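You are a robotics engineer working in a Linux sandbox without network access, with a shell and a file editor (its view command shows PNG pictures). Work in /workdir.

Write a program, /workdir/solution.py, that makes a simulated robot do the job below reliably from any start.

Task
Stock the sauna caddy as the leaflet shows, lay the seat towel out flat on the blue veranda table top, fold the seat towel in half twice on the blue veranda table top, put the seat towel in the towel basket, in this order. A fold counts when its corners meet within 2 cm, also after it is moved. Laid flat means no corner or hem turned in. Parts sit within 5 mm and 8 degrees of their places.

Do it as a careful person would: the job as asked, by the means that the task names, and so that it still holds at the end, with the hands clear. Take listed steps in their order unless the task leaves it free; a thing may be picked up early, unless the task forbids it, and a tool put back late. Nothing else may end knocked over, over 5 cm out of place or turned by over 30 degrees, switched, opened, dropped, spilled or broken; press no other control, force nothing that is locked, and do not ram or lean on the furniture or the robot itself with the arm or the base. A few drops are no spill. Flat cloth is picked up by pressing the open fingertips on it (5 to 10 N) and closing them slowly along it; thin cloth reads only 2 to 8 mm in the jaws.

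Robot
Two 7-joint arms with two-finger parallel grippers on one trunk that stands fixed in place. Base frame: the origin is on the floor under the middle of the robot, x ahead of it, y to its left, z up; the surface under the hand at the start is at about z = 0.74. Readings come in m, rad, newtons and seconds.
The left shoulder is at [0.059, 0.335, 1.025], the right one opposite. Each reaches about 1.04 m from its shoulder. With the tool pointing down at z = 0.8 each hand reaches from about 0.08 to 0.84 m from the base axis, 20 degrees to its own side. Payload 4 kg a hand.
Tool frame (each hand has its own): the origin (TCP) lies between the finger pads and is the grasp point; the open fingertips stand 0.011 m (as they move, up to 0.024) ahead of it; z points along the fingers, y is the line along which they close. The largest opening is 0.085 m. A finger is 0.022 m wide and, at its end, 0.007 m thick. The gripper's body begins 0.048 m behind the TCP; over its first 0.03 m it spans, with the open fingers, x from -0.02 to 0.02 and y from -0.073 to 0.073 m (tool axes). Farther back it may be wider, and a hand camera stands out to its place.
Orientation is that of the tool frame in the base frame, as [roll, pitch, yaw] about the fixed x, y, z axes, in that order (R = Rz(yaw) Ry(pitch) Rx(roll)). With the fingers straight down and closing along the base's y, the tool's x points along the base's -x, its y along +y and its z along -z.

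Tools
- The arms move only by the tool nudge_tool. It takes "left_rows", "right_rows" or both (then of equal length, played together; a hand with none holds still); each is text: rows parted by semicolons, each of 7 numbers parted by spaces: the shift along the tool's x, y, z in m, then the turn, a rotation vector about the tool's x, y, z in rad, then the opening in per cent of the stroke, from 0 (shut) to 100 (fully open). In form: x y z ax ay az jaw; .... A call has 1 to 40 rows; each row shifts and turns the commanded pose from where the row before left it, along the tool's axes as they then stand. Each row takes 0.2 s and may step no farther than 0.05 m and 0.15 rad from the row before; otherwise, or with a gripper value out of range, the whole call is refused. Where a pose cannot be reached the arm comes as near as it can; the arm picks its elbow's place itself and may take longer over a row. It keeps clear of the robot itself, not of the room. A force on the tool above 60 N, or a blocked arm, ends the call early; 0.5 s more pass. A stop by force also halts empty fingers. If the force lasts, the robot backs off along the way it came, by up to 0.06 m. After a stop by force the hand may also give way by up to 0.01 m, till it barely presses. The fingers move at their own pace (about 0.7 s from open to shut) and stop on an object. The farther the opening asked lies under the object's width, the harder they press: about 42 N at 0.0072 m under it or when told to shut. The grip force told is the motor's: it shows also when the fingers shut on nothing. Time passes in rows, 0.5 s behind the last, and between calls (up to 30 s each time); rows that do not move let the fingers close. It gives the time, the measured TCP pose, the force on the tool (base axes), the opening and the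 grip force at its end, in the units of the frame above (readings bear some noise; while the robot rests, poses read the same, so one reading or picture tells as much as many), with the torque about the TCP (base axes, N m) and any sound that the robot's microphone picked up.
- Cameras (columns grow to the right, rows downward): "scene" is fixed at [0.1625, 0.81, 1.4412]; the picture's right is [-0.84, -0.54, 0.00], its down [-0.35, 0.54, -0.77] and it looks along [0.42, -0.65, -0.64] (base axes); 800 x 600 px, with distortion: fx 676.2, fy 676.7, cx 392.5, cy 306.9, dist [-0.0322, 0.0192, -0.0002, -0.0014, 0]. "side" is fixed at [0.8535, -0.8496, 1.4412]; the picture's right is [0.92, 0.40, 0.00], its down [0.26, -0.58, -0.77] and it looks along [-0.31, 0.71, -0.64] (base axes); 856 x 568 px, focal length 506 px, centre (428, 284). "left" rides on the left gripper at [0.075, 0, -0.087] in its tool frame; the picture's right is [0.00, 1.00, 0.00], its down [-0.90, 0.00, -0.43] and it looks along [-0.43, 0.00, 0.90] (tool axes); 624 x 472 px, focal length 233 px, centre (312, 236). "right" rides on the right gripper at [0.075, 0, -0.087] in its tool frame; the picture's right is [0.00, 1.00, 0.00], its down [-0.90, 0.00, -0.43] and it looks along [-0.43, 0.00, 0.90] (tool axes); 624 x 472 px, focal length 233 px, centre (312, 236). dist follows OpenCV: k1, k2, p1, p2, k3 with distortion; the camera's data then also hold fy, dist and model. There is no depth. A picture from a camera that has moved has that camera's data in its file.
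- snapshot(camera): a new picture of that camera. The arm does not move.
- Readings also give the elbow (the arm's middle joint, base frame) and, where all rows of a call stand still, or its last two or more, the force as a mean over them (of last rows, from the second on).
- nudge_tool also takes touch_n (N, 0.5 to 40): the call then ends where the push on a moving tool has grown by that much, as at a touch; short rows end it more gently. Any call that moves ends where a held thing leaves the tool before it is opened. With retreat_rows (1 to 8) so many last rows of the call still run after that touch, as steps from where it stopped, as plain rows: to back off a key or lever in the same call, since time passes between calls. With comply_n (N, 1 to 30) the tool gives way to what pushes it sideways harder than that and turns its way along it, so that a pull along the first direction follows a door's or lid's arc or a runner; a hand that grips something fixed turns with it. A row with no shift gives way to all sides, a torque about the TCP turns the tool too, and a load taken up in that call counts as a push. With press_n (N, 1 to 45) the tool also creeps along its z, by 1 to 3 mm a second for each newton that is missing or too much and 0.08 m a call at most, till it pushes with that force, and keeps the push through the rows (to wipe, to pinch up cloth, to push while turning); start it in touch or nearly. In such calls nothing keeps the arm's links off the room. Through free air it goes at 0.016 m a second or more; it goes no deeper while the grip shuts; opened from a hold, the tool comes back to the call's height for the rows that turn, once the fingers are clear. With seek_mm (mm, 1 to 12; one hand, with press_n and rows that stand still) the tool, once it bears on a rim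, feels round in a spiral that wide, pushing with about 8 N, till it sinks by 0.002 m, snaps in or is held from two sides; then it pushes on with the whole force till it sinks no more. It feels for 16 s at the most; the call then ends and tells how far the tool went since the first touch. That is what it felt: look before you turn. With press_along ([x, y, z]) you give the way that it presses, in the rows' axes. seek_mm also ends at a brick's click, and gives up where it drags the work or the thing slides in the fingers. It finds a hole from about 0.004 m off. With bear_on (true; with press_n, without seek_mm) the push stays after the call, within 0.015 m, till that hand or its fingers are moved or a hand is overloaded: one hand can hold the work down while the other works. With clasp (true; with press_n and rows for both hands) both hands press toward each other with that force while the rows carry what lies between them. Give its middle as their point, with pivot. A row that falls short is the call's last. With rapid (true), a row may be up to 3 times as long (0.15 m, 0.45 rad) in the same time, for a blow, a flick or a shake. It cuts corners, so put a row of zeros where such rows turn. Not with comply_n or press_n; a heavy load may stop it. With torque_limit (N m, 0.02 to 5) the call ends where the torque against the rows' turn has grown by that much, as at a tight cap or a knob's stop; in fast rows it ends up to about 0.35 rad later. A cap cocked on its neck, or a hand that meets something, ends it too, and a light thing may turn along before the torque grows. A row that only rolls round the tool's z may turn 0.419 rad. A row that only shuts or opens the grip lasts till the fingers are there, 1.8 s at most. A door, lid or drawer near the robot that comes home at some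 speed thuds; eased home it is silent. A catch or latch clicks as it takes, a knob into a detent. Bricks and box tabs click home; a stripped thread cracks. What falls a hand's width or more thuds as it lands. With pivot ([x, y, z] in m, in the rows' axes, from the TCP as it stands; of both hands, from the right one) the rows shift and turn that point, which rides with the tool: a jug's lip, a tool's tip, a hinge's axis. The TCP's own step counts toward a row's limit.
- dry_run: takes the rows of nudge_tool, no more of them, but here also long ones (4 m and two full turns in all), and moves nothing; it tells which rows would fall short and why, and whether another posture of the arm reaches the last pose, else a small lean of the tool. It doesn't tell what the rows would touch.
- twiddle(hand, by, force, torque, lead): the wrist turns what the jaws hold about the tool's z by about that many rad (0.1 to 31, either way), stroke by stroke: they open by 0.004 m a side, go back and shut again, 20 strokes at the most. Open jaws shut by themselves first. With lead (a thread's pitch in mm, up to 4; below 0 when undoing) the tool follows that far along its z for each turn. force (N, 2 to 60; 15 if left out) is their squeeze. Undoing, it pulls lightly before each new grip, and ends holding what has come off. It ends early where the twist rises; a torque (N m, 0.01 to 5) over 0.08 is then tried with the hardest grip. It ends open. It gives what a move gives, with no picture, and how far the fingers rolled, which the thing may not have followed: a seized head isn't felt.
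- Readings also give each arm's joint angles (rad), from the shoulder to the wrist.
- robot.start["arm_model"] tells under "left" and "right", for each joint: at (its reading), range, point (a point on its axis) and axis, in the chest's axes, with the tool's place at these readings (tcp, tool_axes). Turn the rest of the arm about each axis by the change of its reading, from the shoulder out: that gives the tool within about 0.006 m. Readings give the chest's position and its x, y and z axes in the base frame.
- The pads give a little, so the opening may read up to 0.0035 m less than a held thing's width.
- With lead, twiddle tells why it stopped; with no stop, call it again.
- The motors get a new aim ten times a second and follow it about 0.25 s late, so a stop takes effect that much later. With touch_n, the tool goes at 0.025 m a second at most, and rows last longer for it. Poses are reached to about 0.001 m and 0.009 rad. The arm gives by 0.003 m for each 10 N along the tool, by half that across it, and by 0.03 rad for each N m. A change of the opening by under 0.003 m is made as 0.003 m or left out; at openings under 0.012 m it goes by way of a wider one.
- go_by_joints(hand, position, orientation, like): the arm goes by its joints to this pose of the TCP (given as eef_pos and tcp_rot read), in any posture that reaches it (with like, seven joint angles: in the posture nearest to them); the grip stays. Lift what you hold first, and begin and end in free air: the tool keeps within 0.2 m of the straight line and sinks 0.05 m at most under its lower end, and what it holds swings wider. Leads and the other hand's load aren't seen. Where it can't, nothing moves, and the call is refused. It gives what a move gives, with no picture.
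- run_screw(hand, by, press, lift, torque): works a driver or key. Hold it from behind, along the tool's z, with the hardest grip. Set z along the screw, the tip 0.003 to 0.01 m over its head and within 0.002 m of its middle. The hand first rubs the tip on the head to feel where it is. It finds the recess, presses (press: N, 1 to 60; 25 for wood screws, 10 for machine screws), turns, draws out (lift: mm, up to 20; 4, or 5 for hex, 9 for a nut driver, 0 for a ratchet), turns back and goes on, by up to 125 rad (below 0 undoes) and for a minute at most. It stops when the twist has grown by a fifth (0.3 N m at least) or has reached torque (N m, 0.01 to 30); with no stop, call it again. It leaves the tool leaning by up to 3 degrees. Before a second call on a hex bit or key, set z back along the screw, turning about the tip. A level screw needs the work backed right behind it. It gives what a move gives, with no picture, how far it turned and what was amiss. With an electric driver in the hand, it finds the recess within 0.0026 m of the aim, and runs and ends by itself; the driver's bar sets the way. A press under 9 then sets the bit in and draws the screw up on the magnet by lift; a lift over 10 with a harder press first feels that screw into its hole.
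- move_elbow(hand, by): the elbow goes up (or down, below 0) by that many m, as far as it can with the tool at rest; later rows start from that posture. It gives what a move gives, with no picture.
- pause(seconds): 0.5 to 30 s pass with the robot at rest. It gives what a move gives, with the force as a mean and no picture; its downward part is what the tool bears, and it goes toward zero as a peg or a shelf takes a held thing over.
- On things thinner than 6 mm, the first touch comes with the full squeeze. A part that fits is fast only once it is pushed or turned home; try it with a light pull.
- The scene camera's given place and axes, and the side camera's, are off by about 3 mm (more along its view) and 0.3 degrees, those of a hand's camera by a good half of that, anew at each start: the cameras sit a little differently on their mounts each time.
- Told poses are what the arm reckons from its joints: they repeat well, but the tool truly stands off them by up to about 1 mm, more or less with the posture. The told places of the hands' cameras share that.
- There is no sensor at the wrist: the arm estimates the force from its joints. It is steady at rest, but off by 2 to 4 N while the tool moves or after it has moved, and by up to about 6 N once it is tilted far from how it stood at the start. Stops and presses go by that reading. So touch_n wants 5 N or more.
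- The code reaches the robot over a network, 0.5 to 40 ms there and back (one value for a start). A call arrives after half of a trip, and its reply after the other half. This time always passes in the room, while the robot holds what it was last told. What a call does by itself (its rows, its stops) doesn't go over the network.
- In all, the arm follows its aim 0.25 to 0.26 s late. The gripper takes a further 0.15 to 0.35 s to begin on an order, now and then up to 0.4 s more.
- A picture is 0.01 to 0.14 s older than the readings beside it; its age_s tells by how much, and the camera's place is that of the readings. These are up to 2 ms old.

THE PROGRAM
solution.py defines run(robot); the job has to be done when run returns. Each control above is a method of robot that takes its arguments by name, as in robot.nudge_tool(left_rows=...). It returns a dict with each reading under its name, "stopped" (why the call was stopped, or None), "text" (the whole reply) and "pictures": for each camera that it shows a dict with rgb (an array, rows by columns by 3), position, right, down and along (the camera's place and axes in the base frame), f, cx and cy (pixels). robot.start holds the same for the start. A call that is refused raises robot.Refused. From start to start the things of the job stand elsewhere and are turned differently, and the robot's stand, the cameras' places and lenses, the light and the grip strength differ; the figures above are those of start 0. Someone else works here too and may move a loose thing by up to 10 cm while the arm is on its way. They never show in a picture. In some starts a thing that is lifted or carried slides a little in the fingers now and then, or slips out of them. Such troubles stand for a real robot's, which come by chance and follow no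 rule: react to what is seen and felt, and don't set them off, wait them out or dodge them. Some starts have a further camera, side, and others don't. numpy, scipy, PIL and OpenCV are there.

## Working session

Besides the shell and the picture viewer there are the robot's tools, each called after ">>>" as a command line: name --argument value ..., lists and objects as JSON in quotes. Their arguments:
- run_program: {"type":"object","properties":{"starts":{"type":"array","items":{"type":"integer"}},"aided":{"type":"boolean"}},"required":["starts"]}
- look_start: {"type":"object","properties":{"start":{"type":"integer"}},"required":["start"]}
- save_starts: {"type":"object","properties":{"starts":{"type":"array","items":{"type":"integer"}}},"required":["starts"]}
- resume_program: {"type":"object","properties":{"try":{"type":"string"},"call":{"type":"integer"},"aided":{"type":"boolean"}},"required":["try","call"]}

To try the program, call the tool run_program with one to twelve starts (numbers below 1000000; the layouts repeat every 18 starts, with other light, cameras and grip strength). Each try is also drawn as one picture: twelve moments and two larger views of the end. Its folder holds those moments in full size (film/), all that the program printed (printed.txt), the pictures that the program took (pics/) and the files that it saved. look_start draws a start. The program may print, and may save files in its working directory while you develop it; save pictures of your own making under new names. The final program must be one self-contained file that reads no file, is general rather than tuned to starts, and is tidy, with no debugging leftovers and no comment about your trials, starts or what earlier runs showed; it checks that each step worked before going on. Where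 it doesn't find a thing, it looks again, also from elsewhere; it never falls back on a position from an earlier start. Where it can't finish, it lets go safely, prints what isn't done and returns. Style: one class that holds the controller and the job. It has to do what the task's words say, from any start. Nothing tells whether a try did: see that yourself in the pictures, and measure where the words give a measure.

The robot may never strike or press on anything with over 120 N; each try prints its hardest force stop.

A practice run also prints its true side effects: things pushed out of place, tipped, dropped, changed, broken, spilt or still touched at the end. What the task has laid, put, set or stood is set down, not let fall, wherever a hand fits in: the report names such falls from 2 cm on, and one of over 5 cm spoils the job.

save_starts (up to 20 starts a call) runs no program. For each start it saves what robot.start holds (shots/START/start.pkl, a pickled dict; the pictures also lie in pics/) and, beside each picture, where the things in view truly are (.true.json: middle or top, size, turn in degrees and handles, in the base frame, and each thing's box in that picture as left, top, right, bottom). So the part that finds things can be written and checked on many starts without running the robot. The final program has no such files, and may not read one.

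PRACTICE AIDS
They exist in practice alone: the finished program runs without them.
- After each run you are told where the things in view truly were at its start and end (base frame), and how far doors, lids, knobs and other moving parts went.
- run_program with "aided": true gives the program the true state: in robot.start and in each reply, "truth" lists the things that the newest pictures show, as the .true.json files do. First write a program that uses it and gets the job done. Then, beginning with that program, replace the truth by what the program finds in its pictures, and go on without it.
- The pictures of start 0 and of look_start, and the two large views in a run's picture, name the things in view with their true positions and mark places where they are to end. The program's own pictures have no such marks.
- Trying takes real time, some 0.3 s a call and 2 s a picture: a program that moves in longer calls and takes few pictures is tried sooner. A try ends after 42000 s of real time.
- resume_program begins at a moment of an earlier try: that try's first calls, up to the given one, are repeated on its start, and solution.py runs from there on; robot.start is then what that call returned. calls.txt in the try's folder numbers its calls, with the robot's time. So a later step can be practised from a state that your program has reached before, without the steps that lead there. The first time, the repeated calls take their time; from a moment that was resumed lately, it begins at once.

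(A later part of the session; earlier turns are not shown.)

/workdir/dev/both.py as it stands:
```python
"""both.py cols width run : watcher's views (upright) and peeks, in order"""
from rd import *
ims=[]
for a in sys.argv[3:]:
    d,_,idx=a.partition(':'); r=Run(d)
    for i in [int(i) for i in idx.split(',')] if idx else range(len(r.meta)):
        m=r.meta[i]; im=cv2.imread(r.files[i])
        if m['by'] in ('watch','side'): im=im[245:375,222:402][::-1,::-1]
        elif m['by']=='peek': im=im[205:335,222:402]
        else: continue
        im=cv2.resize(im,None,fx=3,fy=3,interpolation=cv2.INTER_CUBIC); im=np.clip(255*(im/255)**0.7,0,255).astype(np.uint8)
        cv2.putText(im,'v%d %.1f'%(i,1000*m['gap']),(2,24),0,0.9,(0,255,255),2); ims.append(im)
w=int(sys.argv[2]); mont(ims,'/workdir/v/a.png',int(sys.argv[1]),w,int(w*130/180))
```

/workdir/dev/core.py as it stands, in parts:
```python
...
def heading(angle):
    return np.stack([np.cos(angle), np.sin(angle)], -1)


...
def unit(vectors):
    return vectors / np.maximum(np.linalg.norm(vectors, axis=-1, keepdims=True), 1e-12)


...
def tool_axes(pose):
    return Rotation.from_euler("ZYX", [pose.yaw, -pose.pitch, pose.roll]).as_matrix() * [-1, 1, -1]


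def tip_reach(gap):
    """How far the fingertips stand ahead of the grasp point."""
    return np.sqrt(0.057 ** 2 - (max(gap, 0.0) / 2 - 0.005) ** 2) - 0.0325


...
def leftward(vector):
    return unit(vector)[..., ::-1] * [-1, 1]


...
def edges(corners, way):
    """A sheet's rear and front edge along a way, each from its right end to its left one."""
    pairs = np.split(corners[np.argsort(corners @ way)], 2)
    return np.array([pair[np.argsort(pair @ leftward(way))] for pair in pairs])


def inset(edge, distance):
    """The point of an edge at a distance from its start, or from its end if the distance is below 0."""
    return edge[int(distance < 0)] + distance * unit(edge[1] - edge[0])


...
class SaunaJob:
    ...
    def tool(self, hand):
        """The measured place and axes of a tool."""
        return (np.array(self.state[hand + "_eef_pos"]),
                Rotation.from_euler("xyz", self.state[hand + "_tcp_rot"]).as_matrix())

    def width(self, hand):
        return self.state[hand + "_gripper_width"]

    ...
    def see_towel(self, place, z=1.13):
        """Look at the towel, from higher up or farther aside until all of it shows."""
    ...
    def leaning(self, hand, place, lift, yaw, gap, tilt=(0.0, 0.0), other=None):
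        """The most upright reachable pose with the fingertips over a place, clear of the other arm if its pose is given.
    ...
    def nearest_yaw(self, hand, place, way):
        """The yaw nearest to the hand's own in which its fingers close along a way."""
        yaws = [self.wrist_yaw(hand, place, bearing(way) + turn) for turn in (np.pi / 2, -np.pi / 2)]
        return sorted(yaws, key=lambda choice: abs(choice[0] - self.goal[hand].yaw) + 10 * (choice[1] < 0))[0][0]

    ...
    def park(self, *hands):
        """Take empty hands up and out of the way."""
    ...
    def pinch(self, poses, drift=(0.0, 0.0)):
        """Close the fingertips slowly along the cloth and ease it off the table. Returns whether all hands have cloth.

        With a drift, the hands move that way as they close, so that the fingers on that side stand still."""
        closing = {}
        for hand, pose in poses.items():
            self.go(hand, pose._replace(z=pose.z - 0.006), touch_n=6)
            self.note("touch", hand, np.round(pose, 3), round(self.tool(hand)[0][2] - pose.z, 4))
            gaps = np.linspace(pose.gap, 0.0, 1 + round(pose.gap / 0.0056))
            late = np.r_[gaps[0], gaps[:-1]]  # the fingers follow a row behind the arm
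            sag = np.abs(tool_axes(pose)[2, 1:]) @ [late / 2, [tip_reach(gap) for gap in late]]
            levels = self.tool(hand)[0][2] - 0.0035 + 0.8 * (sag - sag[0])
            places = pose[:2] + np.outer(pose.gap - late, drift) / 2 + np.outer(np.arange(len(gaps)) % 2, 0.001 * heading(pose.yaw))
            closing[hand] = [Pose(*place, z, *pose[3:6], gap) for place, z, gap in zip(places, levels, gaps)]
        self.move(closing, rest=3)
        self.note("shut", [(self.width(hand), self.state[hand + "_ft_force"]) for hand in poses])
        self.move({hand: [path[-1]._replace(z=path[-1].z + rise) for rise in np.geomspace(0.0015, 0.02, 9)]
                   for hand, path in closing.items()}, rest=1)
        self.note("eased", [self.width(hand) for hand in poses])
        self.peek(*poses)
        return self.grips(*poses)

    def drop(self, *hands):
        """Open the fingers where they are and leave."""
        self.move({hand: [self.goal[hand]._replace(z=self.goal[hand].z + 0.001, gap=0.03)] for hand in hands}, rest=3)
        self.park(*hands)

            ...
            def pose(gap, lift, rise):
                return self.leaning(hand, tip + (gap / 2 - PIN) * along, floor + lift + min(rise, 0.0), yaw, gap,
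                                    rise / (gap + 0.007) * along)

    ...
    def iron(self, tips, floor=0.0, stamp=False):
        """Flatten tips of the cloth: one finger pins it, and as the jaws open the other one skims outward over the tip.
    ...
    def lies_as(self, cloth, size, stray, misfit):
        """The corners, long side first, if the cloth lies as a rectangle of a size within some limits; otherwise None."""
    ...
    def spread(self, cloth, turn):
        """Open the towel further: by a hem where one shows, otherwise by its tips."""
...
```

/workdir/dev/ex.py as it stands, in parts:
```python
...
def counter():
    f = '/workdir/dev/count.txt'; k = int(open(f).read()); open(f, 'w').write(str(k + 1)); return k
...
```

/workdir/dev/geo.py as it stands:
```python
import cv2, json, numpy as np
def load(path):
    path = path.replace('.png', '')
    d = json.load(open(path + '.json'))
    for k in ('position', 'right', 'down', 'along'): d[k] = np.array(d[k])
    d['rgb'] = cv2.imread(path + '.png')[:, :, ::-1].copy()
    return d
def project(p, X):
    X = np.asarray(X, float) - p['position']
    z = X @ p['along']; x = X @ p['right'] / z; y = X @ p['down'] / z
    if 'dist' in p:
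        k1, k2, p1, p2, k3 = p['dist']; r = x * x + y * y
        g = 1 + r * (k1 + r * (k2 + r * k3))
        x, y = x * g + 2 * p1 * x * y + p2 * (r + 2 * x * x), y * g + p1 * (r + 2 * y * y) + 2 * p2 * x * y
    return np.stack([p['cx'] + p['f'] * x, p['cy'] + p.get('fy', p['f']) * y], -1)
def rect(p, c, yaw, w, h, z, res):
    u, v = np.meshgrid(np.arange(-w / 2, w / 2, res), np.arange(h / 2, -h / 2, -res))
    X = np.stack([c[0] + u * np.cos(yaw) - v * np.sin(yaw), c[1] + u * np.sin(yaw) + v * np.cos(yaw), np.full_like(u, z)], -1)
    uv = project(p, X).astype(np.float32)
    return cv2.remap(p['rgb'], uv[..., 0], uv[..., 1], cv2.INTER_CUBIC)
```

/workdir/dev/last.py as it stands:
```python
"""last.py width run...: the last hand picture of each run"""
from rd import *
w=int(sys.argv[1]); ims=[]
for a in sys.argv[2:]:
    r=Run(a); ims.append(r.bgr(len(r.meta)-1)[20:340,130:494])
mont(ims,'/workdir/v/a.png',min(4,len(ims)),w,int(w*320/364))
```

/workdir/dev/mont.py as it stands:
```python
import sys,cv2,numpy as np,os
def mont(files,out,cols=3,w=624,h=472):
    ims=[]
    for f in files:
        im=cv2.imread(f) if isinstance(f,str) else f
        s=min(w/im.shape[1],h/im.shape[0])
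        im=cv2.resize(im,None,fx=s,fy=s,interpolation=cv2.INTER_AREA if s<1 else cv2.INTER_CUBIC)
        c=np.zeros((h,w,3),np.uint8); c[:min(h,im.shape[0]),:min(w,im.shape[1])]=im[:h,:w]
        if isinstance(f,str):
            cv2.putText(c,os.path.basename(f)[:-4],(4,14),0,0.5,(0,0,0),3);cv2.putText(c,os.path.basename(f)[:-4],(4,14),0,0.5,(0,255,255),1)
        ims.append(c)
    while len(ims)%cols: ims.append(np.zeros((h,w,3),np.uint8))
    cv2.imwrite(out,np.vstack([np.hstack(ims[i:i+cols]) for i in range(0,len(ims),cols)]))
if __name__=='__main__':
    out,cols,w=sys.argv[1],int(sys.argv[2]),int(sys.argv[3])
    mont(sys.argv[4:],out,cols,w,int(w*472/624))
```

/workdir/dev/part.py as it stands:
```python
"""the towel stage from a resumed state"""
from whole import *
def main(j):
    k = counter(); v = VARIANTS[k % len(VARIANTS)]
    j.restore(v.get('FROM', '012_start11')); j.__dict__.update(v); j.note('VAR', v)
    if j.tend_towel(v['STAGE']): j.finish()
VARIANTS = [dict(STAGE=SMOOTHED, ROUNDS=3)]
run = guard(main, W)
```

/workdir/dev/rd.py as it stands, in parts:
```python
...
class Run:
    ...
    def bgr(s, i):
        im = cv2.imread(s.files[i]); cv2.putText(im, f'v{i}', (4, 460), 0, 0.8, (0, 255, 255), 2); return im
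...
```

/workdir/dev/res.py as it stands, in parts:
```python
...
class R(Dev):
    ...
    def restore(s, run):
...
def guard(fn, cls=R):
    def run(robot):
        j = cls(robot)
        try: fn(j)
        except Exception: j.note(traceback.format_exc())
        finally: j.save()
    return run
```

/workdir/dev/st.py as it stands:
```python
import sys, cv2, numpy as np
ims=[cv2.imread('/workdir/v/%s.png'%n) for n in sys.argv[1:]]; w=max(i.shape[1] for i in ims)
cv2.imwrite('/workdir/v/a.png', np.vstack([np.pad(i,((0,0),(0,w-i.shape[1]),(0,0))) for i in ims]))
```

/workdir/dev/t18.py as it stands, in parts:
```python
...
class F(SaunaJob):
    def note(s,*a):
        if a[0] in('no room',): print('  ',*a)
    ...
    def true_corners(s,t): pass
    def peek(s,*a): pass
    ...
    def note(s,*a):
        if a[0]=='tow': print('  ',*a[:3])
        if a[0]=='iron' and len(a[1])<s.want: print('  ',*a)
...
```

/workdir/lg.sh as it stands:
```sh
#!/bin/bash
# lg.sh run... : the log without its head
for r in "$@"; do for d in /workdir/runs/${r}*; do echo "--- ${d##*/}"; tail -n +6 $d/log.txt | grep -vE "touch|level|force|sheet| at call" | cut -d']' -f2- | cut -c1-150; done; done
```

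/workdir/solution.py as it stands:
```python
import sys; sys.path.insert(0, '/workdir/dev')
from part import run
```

```bash
cd /workdir/dev && ../lg.sh 080; grep -E "sheet|level" ../runs/080*/log.txt
```

```text
--- 080_start11
 VAR {'STAGE': 1, 'ROUNDS': 3}
 T round open 0.99 top 0.751 [[0.32, 0.268, 0.744], [0.321, -0.161, 0.75], [0.653, -0.158, 0.749], [0.655, 0.273, 0.744]]
 C flat [[320, 268, 3], [321, -161, 9], [653, -158, 8], [655, 273, 3]] 0.751
 AT flat 3
 STEP first
 shut [(0.0025, [3.1, 0.5, 5.2]), (0.0025, [4.5, -2.2, 5.5])]
 eased [0.0025, 0.0025]
 C pinched [[318, 268, 3], [321, -162, 9], [637, -134, 19], [613, 250, 54]] 0.795
 C down [[322, 269, 4], [320, -162, 9], [390, -147, 10], [393, 237, 49]] 0.79
 C left [[321, 269, 3], [316, -162, 8], [319, -155, 9], [325, 252, 19]] 0.76
 iron ['left', 'right']
 T round open 0.51 top 0.755 [[0.32, 0.268, 0.745], [0.314, -0.161, 0.749], [0.318, -0.154, 0.75], [0.322, 0.255, 0.755]]
 C half [[320, 268, 4], [314, -161, 8], [318, -154, 9], [322, 255, 14]] 0.755
 == half [ 8. 17.]
 AT half 35
 STEP second
 shut [(0.0108, [0.7, 3.1, 10.9])]
 eased [0.0104]
 C pinched [[337, 267, 0], [315, -161, 8], [318, -155, 9], [324, 241, 26]] 0.778
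 C down [[353, -53, 7], [315, -161, 9], [318, -155, 10], [347, -139, 21]] 0.777
 C left [[359, -65, 14], [314, -161, 6], [318, -155, 9], [325, -153, 9]] 0.77
 iron ['left']
 T round open 0.26 top 0.774 [[0.338, -0.091, 0.774], [0.294, -0.195, 0.741], [0.297, -0.191, 0.745], [0.292, -0.188, 0.746]]
 C quarter [[338, -91, 33], [294, -195, 0], [297, -191, 4], [292, -188, 5]] 0.774
 == quarter 117
 AT quarter 61
 STEP stow
 shut [(0.0115, [-0.2, -6.3, 15.8])]
 eased [0.0115]
 C pinched [[339, -89, 35], [325, -150, 9], [325, -151, 35], [317, -146, 30]] 0.782
 tow -61 -61 [[0.329, -0.145], [0.409, -0.274], [0.475, -0.375], [0.53, -0.446], [0.571, -0.488]]
 C third [[426, -245, 49], [306, -191, 0], [306, -198, 15], [424, -313, 121]] 0.868
 C two [[479, -366, 52], [311, -234, 0], [315, -236, 8], [506, -428, 101]] 0.848
 C down [[535, -429, 17], [330, -273, 0], [333, -273, 1], [565, -492, 57]] 0.804
 C left [[530, -449, 15], [339, -285, 0], [342, -285, 1], [571, -542, 5]] 0.788
 iron ['right']
 C stowed [[529, -445, 14], [339, -285, 0], [342, -285, 1], [569, -541, 5]] 0.788
 == stowed 344 dir -73 centre [-75.  56.]
[2 v0 t393 r2] sheet [ 5. -0. -1.  4.] stray 5.3 area 1.018
[25 v6 t422 r122] level left 0.0017
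[26 v6 t424 r131] level right 0.0018
[34 v9 t435 r162] sheet [8. 1. 0. 2.] stray 5.2 area 1.031
[53 v12 t462 r281] level left 0.0046
[60 v14 t477 r333] sheet [3. 0. 2. 5.] stray 5.4 area 1.046
[80 v15 t512 r491] level right 0.0025
```

```bash
cd /workdir/dev && python - <<'E'
from rd import *
r=Run('080*'); print([(i,m['by'],m['hand']) for i,m in enumerate(r.meta)])
mont([r.bgr(i)[20:340,100:524] for i in (9,14)],'/workdir/v/c.png',2,600,453)
E
python both.py 6 260 '080*:1,2,3,4,5,6,7,8,10,11,12,13'; cp ../v/a.png ../v/b.png; python st.py b c
```

```text
[(0, 'look_down', 'left'), (1, 'peek', 'left'), (2, 'peek', 'right'), (3, 'peek', 'left'), (4, 'peek', 'right'), (5, 'peek', 'left'), (6, 'peek', 'right'), (7, 'peek', 'left'), (8, 'peek', 'right'), (9, 'look_down', 'left'), (10, 'peek', 'left'), (11, 'peek', 'left'), (12, 'peek', 'left'), (13, 'peek', 'left'), (14, 'look_down', 'left'), (15, 'peek', 'right'), (16, 'peek', 'right'), (17, 'look_down', 'right')]
```

View /workdir/v/a.png

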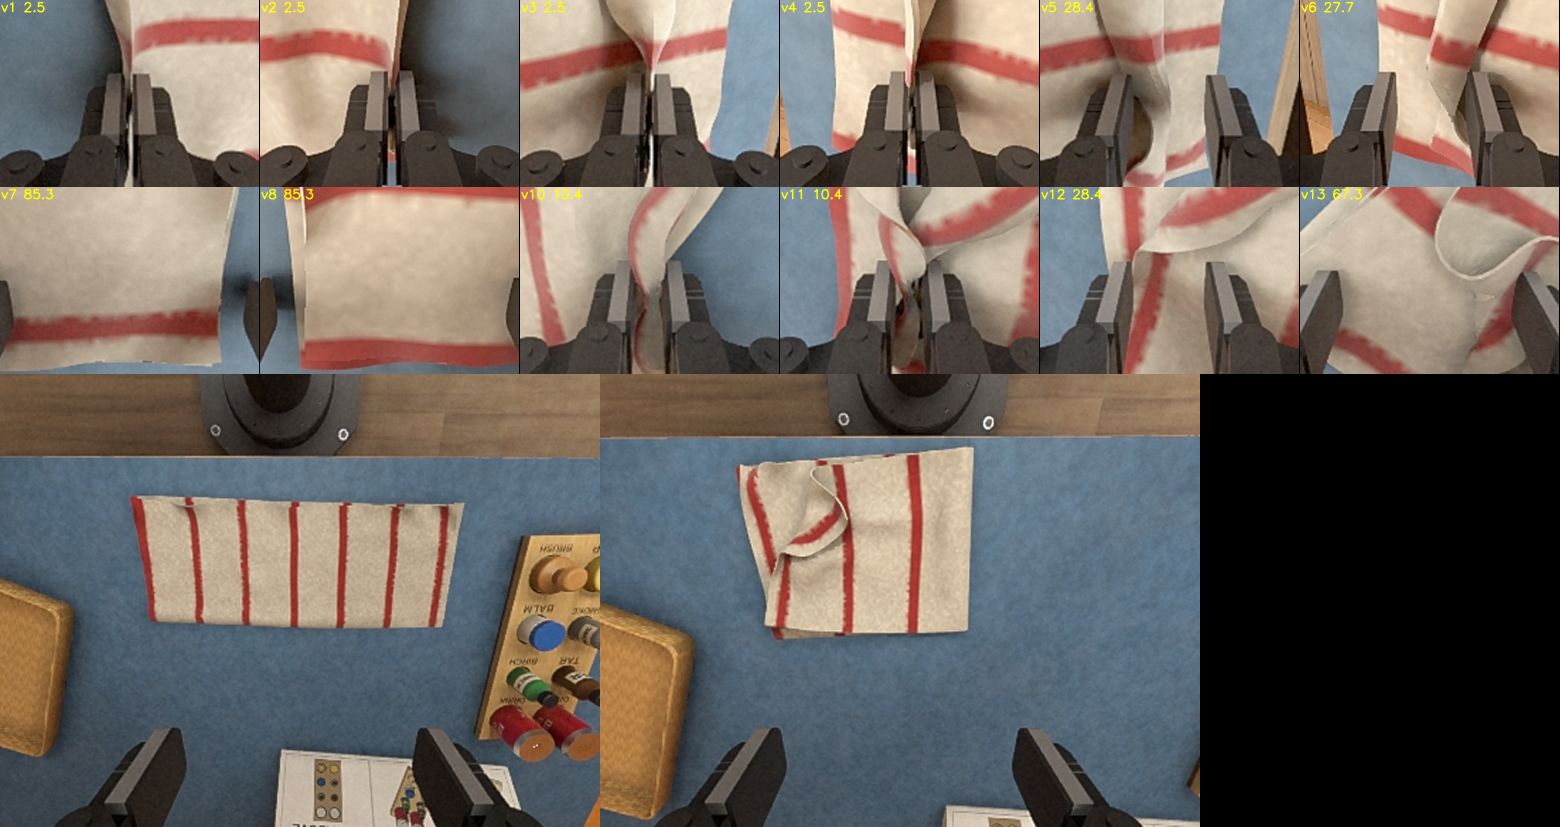

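```bash
cd /workdir/dev
grep -hE "STEP second|eased|C half|== spread" ../runs/059*/log.txt ../runs/060*/log.txt ../runs/061*/log.txt | cut -c1-130
cat > f2.py <<'E'
"""fold 2 experiments"""
from whole import *
class F(W):
    def pinch2(s, hand, pose, way, gather):
        """way: inward. The inner finger pins while the outer one gathers; then the inner one closes in, off the cloth."""
        s.go(hand, pose._replace(z=pose.z - 0.006), touch_n=6)
        gaps = np.linspace(pose.gap, 0.0, 1 + round(pose.gap / 0.0056))
        late = np.r_[gaps[0], gaps[:-1]]
        sag = np.abs(tool_axes(pose)[2, 1:]) @ [late / 2, [tip_reach(gap) for gap in late]]
        shut = pose.gap - late
        after = np.maximum(shut - gather, 0)
        levels = s.tool(hand)[0][2] - 0.0035 + 0.8 * (sag - sag[0]) + np.interp(after, (0, 0.005), (0, s.UNPIN))
        places = pose[:2] + np.outer(shut - 2 * after, way) / 2 + np.outer(np.arange(len(gaps)) % 2, 0.001 * heading(pose.yaw))
        path = [Pose(*place, z, *pose[3:6], gap) for place, z, gap in zip(places, levels, gaps)]
        if s.WATCH:
            for k in range(0, len(path), 3):
                s.go(hand, *path[k:k + 3], rest=1); s.peek(hand)
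        else: s.go(hand, *path, rest=3)
        s.note('shut', s.width(hand), s.state[hand + '_ft_force'])
        s.go(hand, *[path[-1]._replace(z=path[-1].z + rise) for rise in np.geomspace(0.0015, 0.02, 9)], rest=1)
        s.note('eased', s.width(hand)); s.peek(hand)
    def fold_second(s, corners):
        moving, goal = edges(corners, heading(-np.pi / 2))
        way = unit(goal.mean(0) - moving.mean(0)); hand = s.HAND
        edge, end = inset(moving, s.INSET), inset(goal, s.INSET) + s.ASIDE * leftward(way) + s.OVER2 * way
        depth = s.DEPTH; gap = depth + 0.012; grip = s.GRIP; flap = np.linalg.norm(end - edge) / 2 - grip
        yaw = s.nearest_yaw(hand, (edge + end) / 2, way)
        at = lambda share, along, lift, tilt, gap=0.0: s.leaning(hand, edge + share * (end - edge) + along * way, lift, yaw, gap, tilt * way)
        lead = lambda *points, **o: s.go(hand, *[at(*p) for p in points], **o)
        s.park(*SIDE)
        lead(*((0, depth - gap / 2, lift, 0.05, gap) for lift in (0.12, 0.025)), rest=1)
        s.pinch2(hand, at(0, depth - gap / 2, 0.0, 0.05, gap), way, 0.012 + s.GATHER)
        s.true_corners('pinched')
        if s.width(hand) > 0.009 and not s.ANYWAY: return
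        lead(*((0.5, -flap * np.cos(swing), 0.85 * flap * np.sin(swing), s.LEAN * min(1.0, max(0.0, swing - s.FROM0) / 1.1)) for swing in np.arange(0.5, 2.4, 0.3)), pace=0.03, rest=1)
        s.true_corners('arc')
        lead((1, -grip - 0.012, 0.035, s.LEAN), (1, -grip, s.DOWN, s.LEAN), pace=0.015, rest=1)
        s.true_corners('down'); s.peek(hand); s.note('w', s.width(hand))
        for ahead, lift, g in s.OPEN:
            lead((1, ahead - grip, lift, s.LEAN, g), pace=0.012, rest=2); s.peek(hand)
        lead((1, ahead - grip, 0.1, 0.0, g), rest=1); s.peek(hand)
        s.true_corners('left')
        for ins, diag, stamp in s.IRON:
            s.iron({hand: (inset(goal, ins), unit(way - diag * leftward(way)))}, stamp=stamp); s.true_corners('ironed')
        s.park(*SIDE)
def main(j):
    k = counter(); v = VARIANTS[k % len(VARIANTS)]
    j.restore('012_start11'); j.__dict__.update(BASE); j.__dict__.update(v); j.note('VAR', v)
    half = j.lies_as(j.see_towel(j.site + (-0.08, 0.0), 1.13), (TOWEL[0], TOWEL[1] / 2), 0.03, 0.04); j.true_corners('half')
    j.fold_second(half)
    j.lies_as(j.see_towel(j.site + (-0.08, -0.1), 1.0), np.array(TOWEL) / 2, 0.03, 0.04); j.note('== quarter', spread(j.true_corners('quarter')), 'at', j.robot.n)
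BASE = dict(HAND='right', INSET=0.075, DEPTH=0.056, GRIP=0.042, GATHER=0.033, UNPIN=0.005, WATCH=False, ANYWAY=False, LEAN=-0.6, FROM0=0.5, DOWN=0.012,
            OPEN=[(0.0, 0.012, 0.028), (0.04, 0.03, 0.028)], IRON=[], ASIDE=0.008, OVER2=0.0)
VARIANTS = [dict(WATCH=True)]
run = guard(main, F)
E
sed -i 's/from part import/from f2 import/' ../solution.py; echo 0 > count.txt; cp /tmp/f2.py /tmp/fk.py; rm /tmp/f2.py; python -u /tmp/fk.py f2 | tail -5 | cut -c1-200
```

```text
[9 v0 t409 r40] eased [0.0029, 0.0025]
[36 v11 t429 r111] C half [[279, 261, 4], [320, -165, 9], [322, -160, 10], [280, 253, 16]] 0.757
[41 v11 t443 r146] eased [0.0065]
[58 v16 t460 r197] == spread 25
[9 v0 t409 r42] eased [0.0025, 0.0025]
[40 v13 t436 r133] C half [[317, 266, 4], [316, -162, 7], [316, -155, 8], [317, 260, 11]] 0.754
[45 v13 t448 r174] eased [0.0047]
[69 v20 t476 r266] == spread 26
[88 v22 t534 r402] eased [0.0032]
[3 v0 t437 r3] C half [[317, 266, 4], [316, -162, 7], [316, -155, 8], [317, 260, 11]] 0.754
[8 v0 t450 r62] eased [0.004]
[40 v9 t486 r241] == spread 18
[13 v4 t0 r0] shut 0.005 [0.0, 0.0, 0.0]
[14 v4 t0 r0] eased 0.005
[18 v6 t0 r0] w 0.005
[25 v9 t0 r0] == quarter 336 at 25
```

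>>> resume_program --try "080_start11" --call 259 --aided true

```text
start 11: the program ran to its end; ended at 469 s after 35 calls; force stops 0; side effects: none; picture: runs/081_start11/film.png
truly, at the start (base frame, m): sauna caddy middle [0.518, 0.431, 0.751], turned -89.0 degrees; brown scent bottle middle [0.473, 0.252, 0.785], turned -10.0 degrees; green scent bottle middle [0.456, 0.054, 0.785], turned 76.0 degrees; grey scent bottle middle [0.583, 0.138, 0.785], turned 20.0 degrees; foot balm pot middle [0.299, 0.191, 0.766], turned 135.0 degrees; round yellow soap middle [0.364, 0.019, 0.758], turned -65.0 degrees; round bath brush middle [0.482, 0.181, 0.773], turned -59.0 degrees; berry cordial can middle [0.591, 0.212, 0.786], turned 46.0 degrees; berry cordial can middle [0.641, -0.006, 0.786], turned 26.0 degrees; seat towel middle [0.446, -0.115, 0.759], its own corners [[0.456, -0.01, 0.741], [0.511, -0.158, 0.741], [0.392, -0.23, 0.742], [0.347, -0.063, 0.756]], 27% lying open; blue veranda table top top [0.62, -0.05, 0.74], turned -90.0 degrees; towel basket top [0.538, -0.43, 0.745], turned -114.0 degrees; towel basket middle [0.538, -0.43, 0.76], turned -114.0 degrees; sauna caddy leaflet middle [0.83, 0.223, 0.873], turned -95.0 degrees
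truly, at the end (base frame, m): sauna caddy middle [0.518, 0.431, 0.751], turned -89.0 degrees; brown scent bottle middle [0.561, 0.468, 0.793], turned -92.0 degrees; green scent bottle middle [0.563, 0.397, 0.793], turned 136.0 degrees; grey scent bottle middle [0.483, 0.466, 0.793], turned 19.0 degrees; foot balm pot middle [0.484, 0.395, 0.774], turned 135.0 degrees; round yellow soap middle [0.405, 0.463, 0.766], turned -65.0 degrees; round bath brush middle [0.407, 0.393, 0.781], turned -59.0 degrees; berry cordial can middle [0.639, 0.399, 0.794], turned 39.0 degrees; berry cordial can middle [0.637, 0.47, 0.794], turned 25.0 degrees; seat towel middle [0.4, 0.053, 0.742], its own corners [[0.32, 0.268, 0.745], [0.314, -0.161, 0.749], [0.318, -0.154, 0.75], [0.322, 0.255, 0.755]], 51% lying open; blue veranda table top top [0.62, -0.05, 0.74], turned -90.0 degrees; towel basket top [0.538, -0.43, 0.745], turned -114.0 degrees; towel basket middle [0.538, -0.43, 0.76], turned -114.0 degrees
```

```bash
cd /workdir/dev && ../lg.sh 081; python both.py 5 300 '081*'
```

```text
--- 081_start11
 VAR {'WATCH': True}
 C half [[320, 268, 4], [314, -161, 8], [318, -154, 9], [322, 255, 14]] 0.755
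 !! right hand out of reach, approached as far as the arm can: row 13 (row 13: the arm would meet the other arm; short by 0.043 m and 0.017 rad)
 !! right hand out of reach, approached as far as the arm can: row 1 (row 1: the arm would meet the other arm; short by 0.043 m and 0.0 rad)
 !! right hand out of reach, approached as far as the arm can: row 1 (row 1: the arm would meet the other arm; short by 0.039 m and 0.017 rad)
 !! right hand out of reach, approached as far as the arm can: row 1 (row 1: the arm would meet the other arm; short by 0.037 m and 0.017 rad)
 !! right hand out of reach, approached as far as the arm can: row 1 (row 1: the arm would meet the other arm; short by 0.032 m and 0.017 rad)
 !! right hand out of reach, approached as far as the arm can: row 1 (row 1: the arm would meet the other arm; short by 0.028 m and 0.017 rad)
 !! right hand out of reach, approached as far as the arm can: row 1 (row 1: the arm would meet the other arm; short by 0.033 m and 0.017 rad)
 shut 0.0 [1.1, -1.2, 0.8]
 !! right hand out of reach, approached as far as the arm can: row 1 (row 1: the arm would meet the other arm; short by 0.033 m and 0.017 rad)
 eased 0.0
 C pinched [[320, 268, 4], [314, -161, 8], [318, -154, 9], [322, 255, 14]] 0.755
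 !! right hand out of reach, approached as far as the arm can: row 1 (row 1: the arm would meet the other arm; short by 0.009 m and 0.0 rad)
 C arc [[320, 268, 4], [314, -161, 8], [318, -154, 9], [322, 255, 14]] 0.755
 C down [[320, 268, 4], [314, -161, 8], [318, -154, 9], [322, 255, 14]] 0.755
 w 0.0
 C left [[320, 268, 4], [314, -161, 8], [318, -154, 9], [322, 255, 14]] 0.755
 C quarter [[320, 268, 4], [314, -161, 8], [318, -154, 9], [322, 255, 14]] 0.755
 == quarter 429 at 35
```

View /workdir/v/a.png

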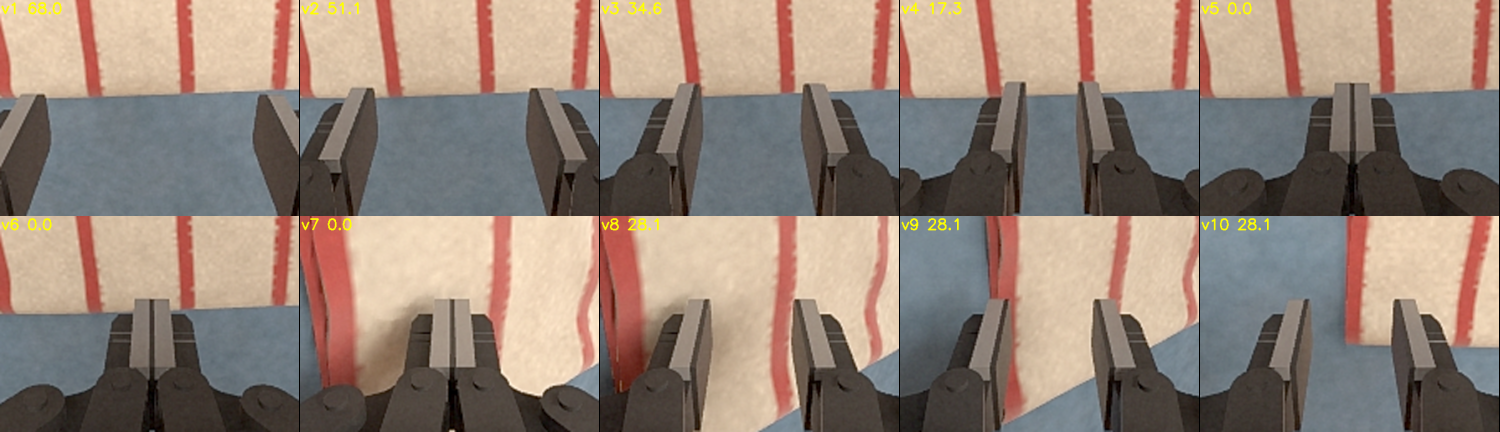

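```bash
cd /workdir/dev && python - <<'E'
s=open('f2.py').read()
s=s.replace("        s.park(*SIDE)\n        lead(*((0, depth","        s.park(*SIDE)\n        if hand == 'right': s.go('left', Pose(0.3, 0.62, 1.12, 1.1))\n        lead(*((0, depth")
open('f2.py','w').write(s)
E
echo 0 > count.txt
```

```text
(no output)
```

>>> resume_program --try "080_start11" --call 259 --aided true

```text
start 11: the program ran to its end; ended at 464 s after 29 calls; force stops 0; side effects: seat towel is still touched; picture: runs/082_start11/film.png
truly, at the start (base frame, m): sauna caddy middle [0.518, 0.431, 0.751], turned -89.0 degrees; brown scent bottle middle [0.473, 0.252, 0.785], turned -10.0 degrees; green scent bottle middle [0.456, 0.054, 0.785], turned 76.0 degrees; grey scent bottle middle [0.583, 0.138, 0.785], turned 20.0 degrees; foot balm pot middle [0.299, 0.191, 0.766], turned 135.0 degrees; round yellow soap middle [0.364, 0.019, 0.758], turned -65.0 degrees; round bath brush middle [0.482, 0.181, 0.773], turned -59.0 degrees; berry cordial can middle [0.591, 0.212, 0.786], turned 46.0 degrees; berry cordial can middle [0.641, -0.006, 0.786], turned 26.0 degrees; seat towel middle [0.446, -0.115, 0.759], its own corners [[0.456, -0.01, 0.741], [0.511, -0.158, 0.741], [0.392, -0.23, 0.742], [0.347, -0.063, 0.756]], 27% lying open; blue veranda table top top [0.62, -0.05, 0.74], turned -90.0 degrees; towel basket top [0.538, -0.43, 0.745], turned -114.0 degrees; towel basket middle [0.538, -0.43, 0.76], turned -114.0 degrees; sauna caddy leaflet middle [0.83, 0.223, 0.873], turned -95.0 degrees
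truly, at the end (base frame, m): sauna caddy middle [0.518, 0.431, 0.751], turned -89.0 degrees; brown scent bottle middle [0.561, 0.468, 0.793], turned -92.0 degrees; green scent bottle middle [0.563, 0.397, 0.793], turned 136.0 degrees; grey scent bottle middle [0.483, 0.466, 0.793], turned 19.0 degrees; foot balm pot middle [0.484, 0.395, 0.774], turned 135.0 degrees; round yellow soap middle [0.405, 0.463, 0.766], turned -65.0 degrees; round bath brush middle [0.407, 0.393, 0.781], turned -59.0 degrees; berry cordial can middle [0.639, 0.399, 0.794], turned 39.0 degrees; berry cordial can middle [0.637, 0.47, 0.794], turned 25.0 degrees; seat towel middle [0.398, 0.057, 0.743], its own corners [[0.332, 0.272, 0.741], [0.316, -0.157, 0.749], [0.319, -0.151, 0.75], [0.338, 0.264, 0.753]], 48% lying open; blue veranda table top top [0.62, -0.05, 0.74], turned -90.0 degrees; towel basket top [0.538, -0.43, 0.745], turned -114.0 degrees; sauna caddy leaflet middle [0.83, 0.223, 0.873], turned -95.0 degrees
```

```bash
cd /workdir/dev && ../lg.sh 082; python both.py 5 300 '082*'
```

```text
--- 082_start11
 VAR {'WATCH': True}
 C half [[320, 268, 4], [314, -161, 8], [318, -154, 9], [322, 255, 14]] 0.755
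 shut 0.0148 [2.5, -7.0, 20.2]
 eased 0.0094
 C pinched [[332, 272, 0], [316, -157, 8], [319, -151, 9], [338, 264, 12]] 0.767
 !! left hand out of reach, approached as far as the arm can: row 7 (row 7: the arm would meet the other arm; short by 0.032 m and 0.052 rad)
 !! left hand out of reach, approached as far as the arm can: row 1 (row 1: the arm would meet the other arm; short by 0.04 m and 0.07 rad)
 !! left hand out of reach, approached as far as the arm can: row 1 (row 1: the arm would meet the other arm; short by 0.041 m and 0.07 rad)
 !! left hand out of reach, approached as far as the arm can: row 1 (row 1: the arm would meet the other arm; short by 0.041 m and 0.07 rad)
 C quarter [[332, 272, 0], [316, -157, 8], [319, -151, 9], [338, 264, 12]] 0.767
 == quarter 429 at 29
```

View /workdir/v/a.png

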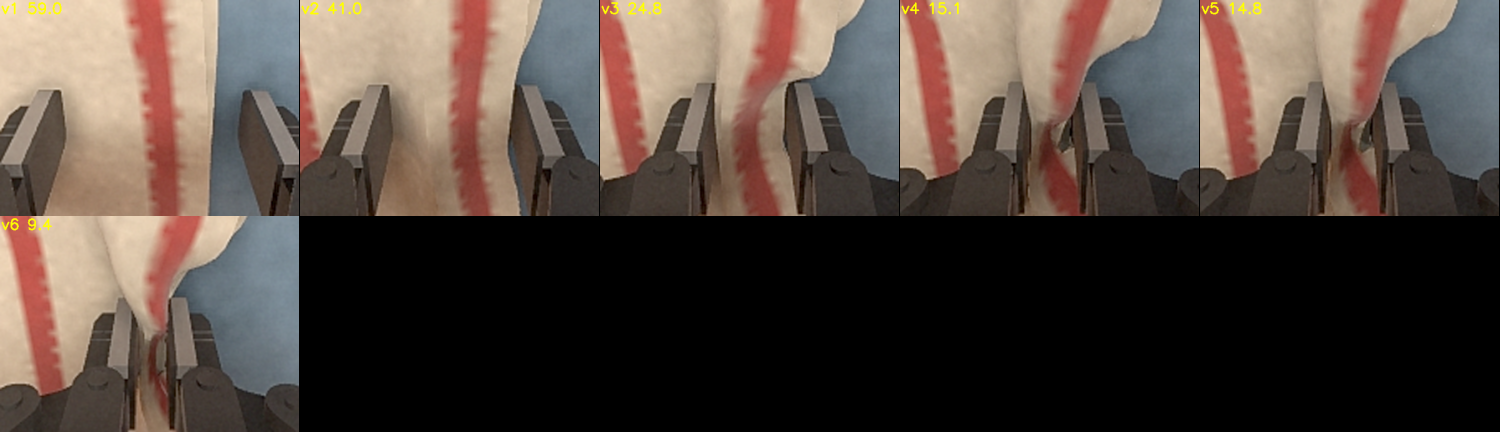

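```bash
cd /workdir/dev
for r in 050 051 052 053 056; do grep -hE -A4 "STEP second|VAR" ../runs/${r}*/log.txt | grep -E "eased" | cut -c1-80 | tr '\n' ' '; echo; done
python - <<'E'
s=open('f2.py').read()
s=s.replace("VARIANTS = [dict(WATCH=True)]","VARIANTS = [dict(DEPTH=0.044, GATHER=0.1, INSET=0.055, ANYWAY=True, GRIP=0.04)]")
s=s.replace("        if s.width(hand) > 0.009 and not s.ANYWAY: return\n","        if s.width(hand) > 0.009 and not s.ANYWAY: return s.drop(hand)\n")
open('f2.py','w').write(s)
E
echo 0 > count.txt
```

```text
[6 v-1 t444 r28] eased [0.0068] 
[6 v-1 t445 r36] eased [0.0068] 


[301 v72 t556 r986] eased [0.0043, 0.0019] [316 v75 t594 r1042] eased [0.0053, 0.0019] [404 v96 t784 r1222] eased [0.0044, 0.003] [353 v89 t614 r1084] eased [0.0023, 0.0032] [368 v92 t651 r1140] eased [0.0028, 0.0055] [254 v64 t439 r736] eased [0.0024, 0.0051] [359 v88 t663 r1141] eased [0.0064, 0.0077] [299 v71 t567 r1009] eased [0.0041, 0.0037] [449 v104 t900 r1786] eased [0.0044, 0.0061] [351 v86 t637 r1183] eased [0.006, 0.0045] [331 v79 t602 r1060] eased [0.0034, 0.0061] [254 v64 t442 r657] eased [0.0059, 0.0029] 
```

>>> resume_program --try "080_start11" --call 259 --aided true

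```text
start 11: the program ran to its end; ended at 472 s after 27 calls; force stops 0; side effects: none; picture: runs/083_start11/film.png
truly, at the start (base frame, m): sauna caddy middle [0.518, 0.431, 0.751], turned -89.0 degrees; brown scent bottle middle [0.473, 0.252, 0.785], turned -10.0 degrees; green scent bottle middle [0.456, 0.054, 0.785], turned 76.0 degrees; grey scent bottle middle [0.583, 0.138, 0.785], turned 20.0 degrees; foot balm pot middle [0.299, 0.191, 0.766], turned 135.0 degrees; round yellow soap middle [0.364, 0.019, 0.758], turned -65.0 degrees; round bath brush middle [0.482, 0.181, 0.773], turned -59.0 degrees; berry cordial can middle [0.591, 0.212, 0.786], turned 46.0 degrees; berry cordial can middle [0.641, -0.006, 0.786], turned 26.0 degrees; seat towel middle [0.446, -0.115, 0.759], its own corners [[0.456, -0.01, 0.741], [0.511, -0.158, 0.741], [0.392, -0.23, 0.742], [0.347, -0.063, 0.756]], 27% lying open; blue veranda table top top [0.62, -0.05, 0.74], turned -90.0 degrees; towel basket top [0.538, -0.43, 0.745], turned -114.0 degrees; towel basket middle [0.538, -0.43, 0.76], turned -114.0 degrees; sauna caddy leaflet middle [0.83, 0.223, 0.873], turned -95.0 degrees
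truly, at the end (base frame, m): sauna caddy middle [0.518, 0.431, 0.751], turned -89.0 degrees; brown scent bottle middle [0.561, 0.468, 0.793], turned -92.0 degrees; green scent bottle middle [0.563, 0.397, 0.793], turned 136.0 degrees; grey scent bottle middle [0.483, 0.466, 0.793], turned 19.0 degrees; foot balm pot middle [0.484, 0.395, 0.774], turned 135.0 degrees; round yellow soap middle [0.405, 0.463, 0.766], turned -65.0 degrees; round bath brush middle [0.407, 0.393, 0.781], turned -59.0 degrees; berry cordial can middle [0.639, 0.399, 0.794], turned 39.0 degrees; berry cordial can middle [0.637, 0.47, 0.794], turned 25.0 degrees; seat towel middle [0.387, -0.028, 0.748], its own corners [[0.266, 0.061, 0.743], [0.315, -0.161, 0.749], [0.318, -0.155, 0.75], [0.351, -0.133, 0.744]], 32% lying open; blue veranda table top top [0.62, -0.05, 0.74], turned -90.0 degrees; towel basket top [0.538, -0.43, 0.745], turned -114.0 degrees; towel basket middle [0.538, -0.43, 0.76], turned -114.0 degrees
```

```bash
cd /workdir/dev && ../lg.sh 083; python both.py 5 300 '083*'; cp ../v/a.png ../v/b.png; python last.py 400 '083*'; cp ../v/a.png ../v/c.png; python st.py b c
```

```text
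--- 083_start11
 VAR {'DEPTH': 0.044, 'GATHER': 0.1, 'INSET': 0.055, 'ANYWAY': True, 'GRIP': 0.04}
 C half [[320, 268, 4], [314, -161, 8], [318, -154, 9], [322, 255, 14]] 0.755
 shut 0.0112 [2.6, 0.5, 5.2]
 eased 0.0115
 C pinched [[333, 260, 18], [315, -161, 8], [318, -155, 9], [327, 227, 38]] 0.779
 C arc [[260, 61, 0], [315, -161, 8], [318, -155, 9], [346, -95, 100]] 0.869
 C down [[267, 61, 4], [315, -161, 9], [318, -154, 10], [351, -133, 2]] 0.792
 w 0.0115
 C left [[266, 61, 2], [315, -161, 8], [318, -155, 9], [351, -133, 3]] 0.79
 C quarter [[266, 61, 2], [315, -161, 8], [318, -155, 9], [351, -133, 3]] 0.79
 == quarter 227 at 27
```

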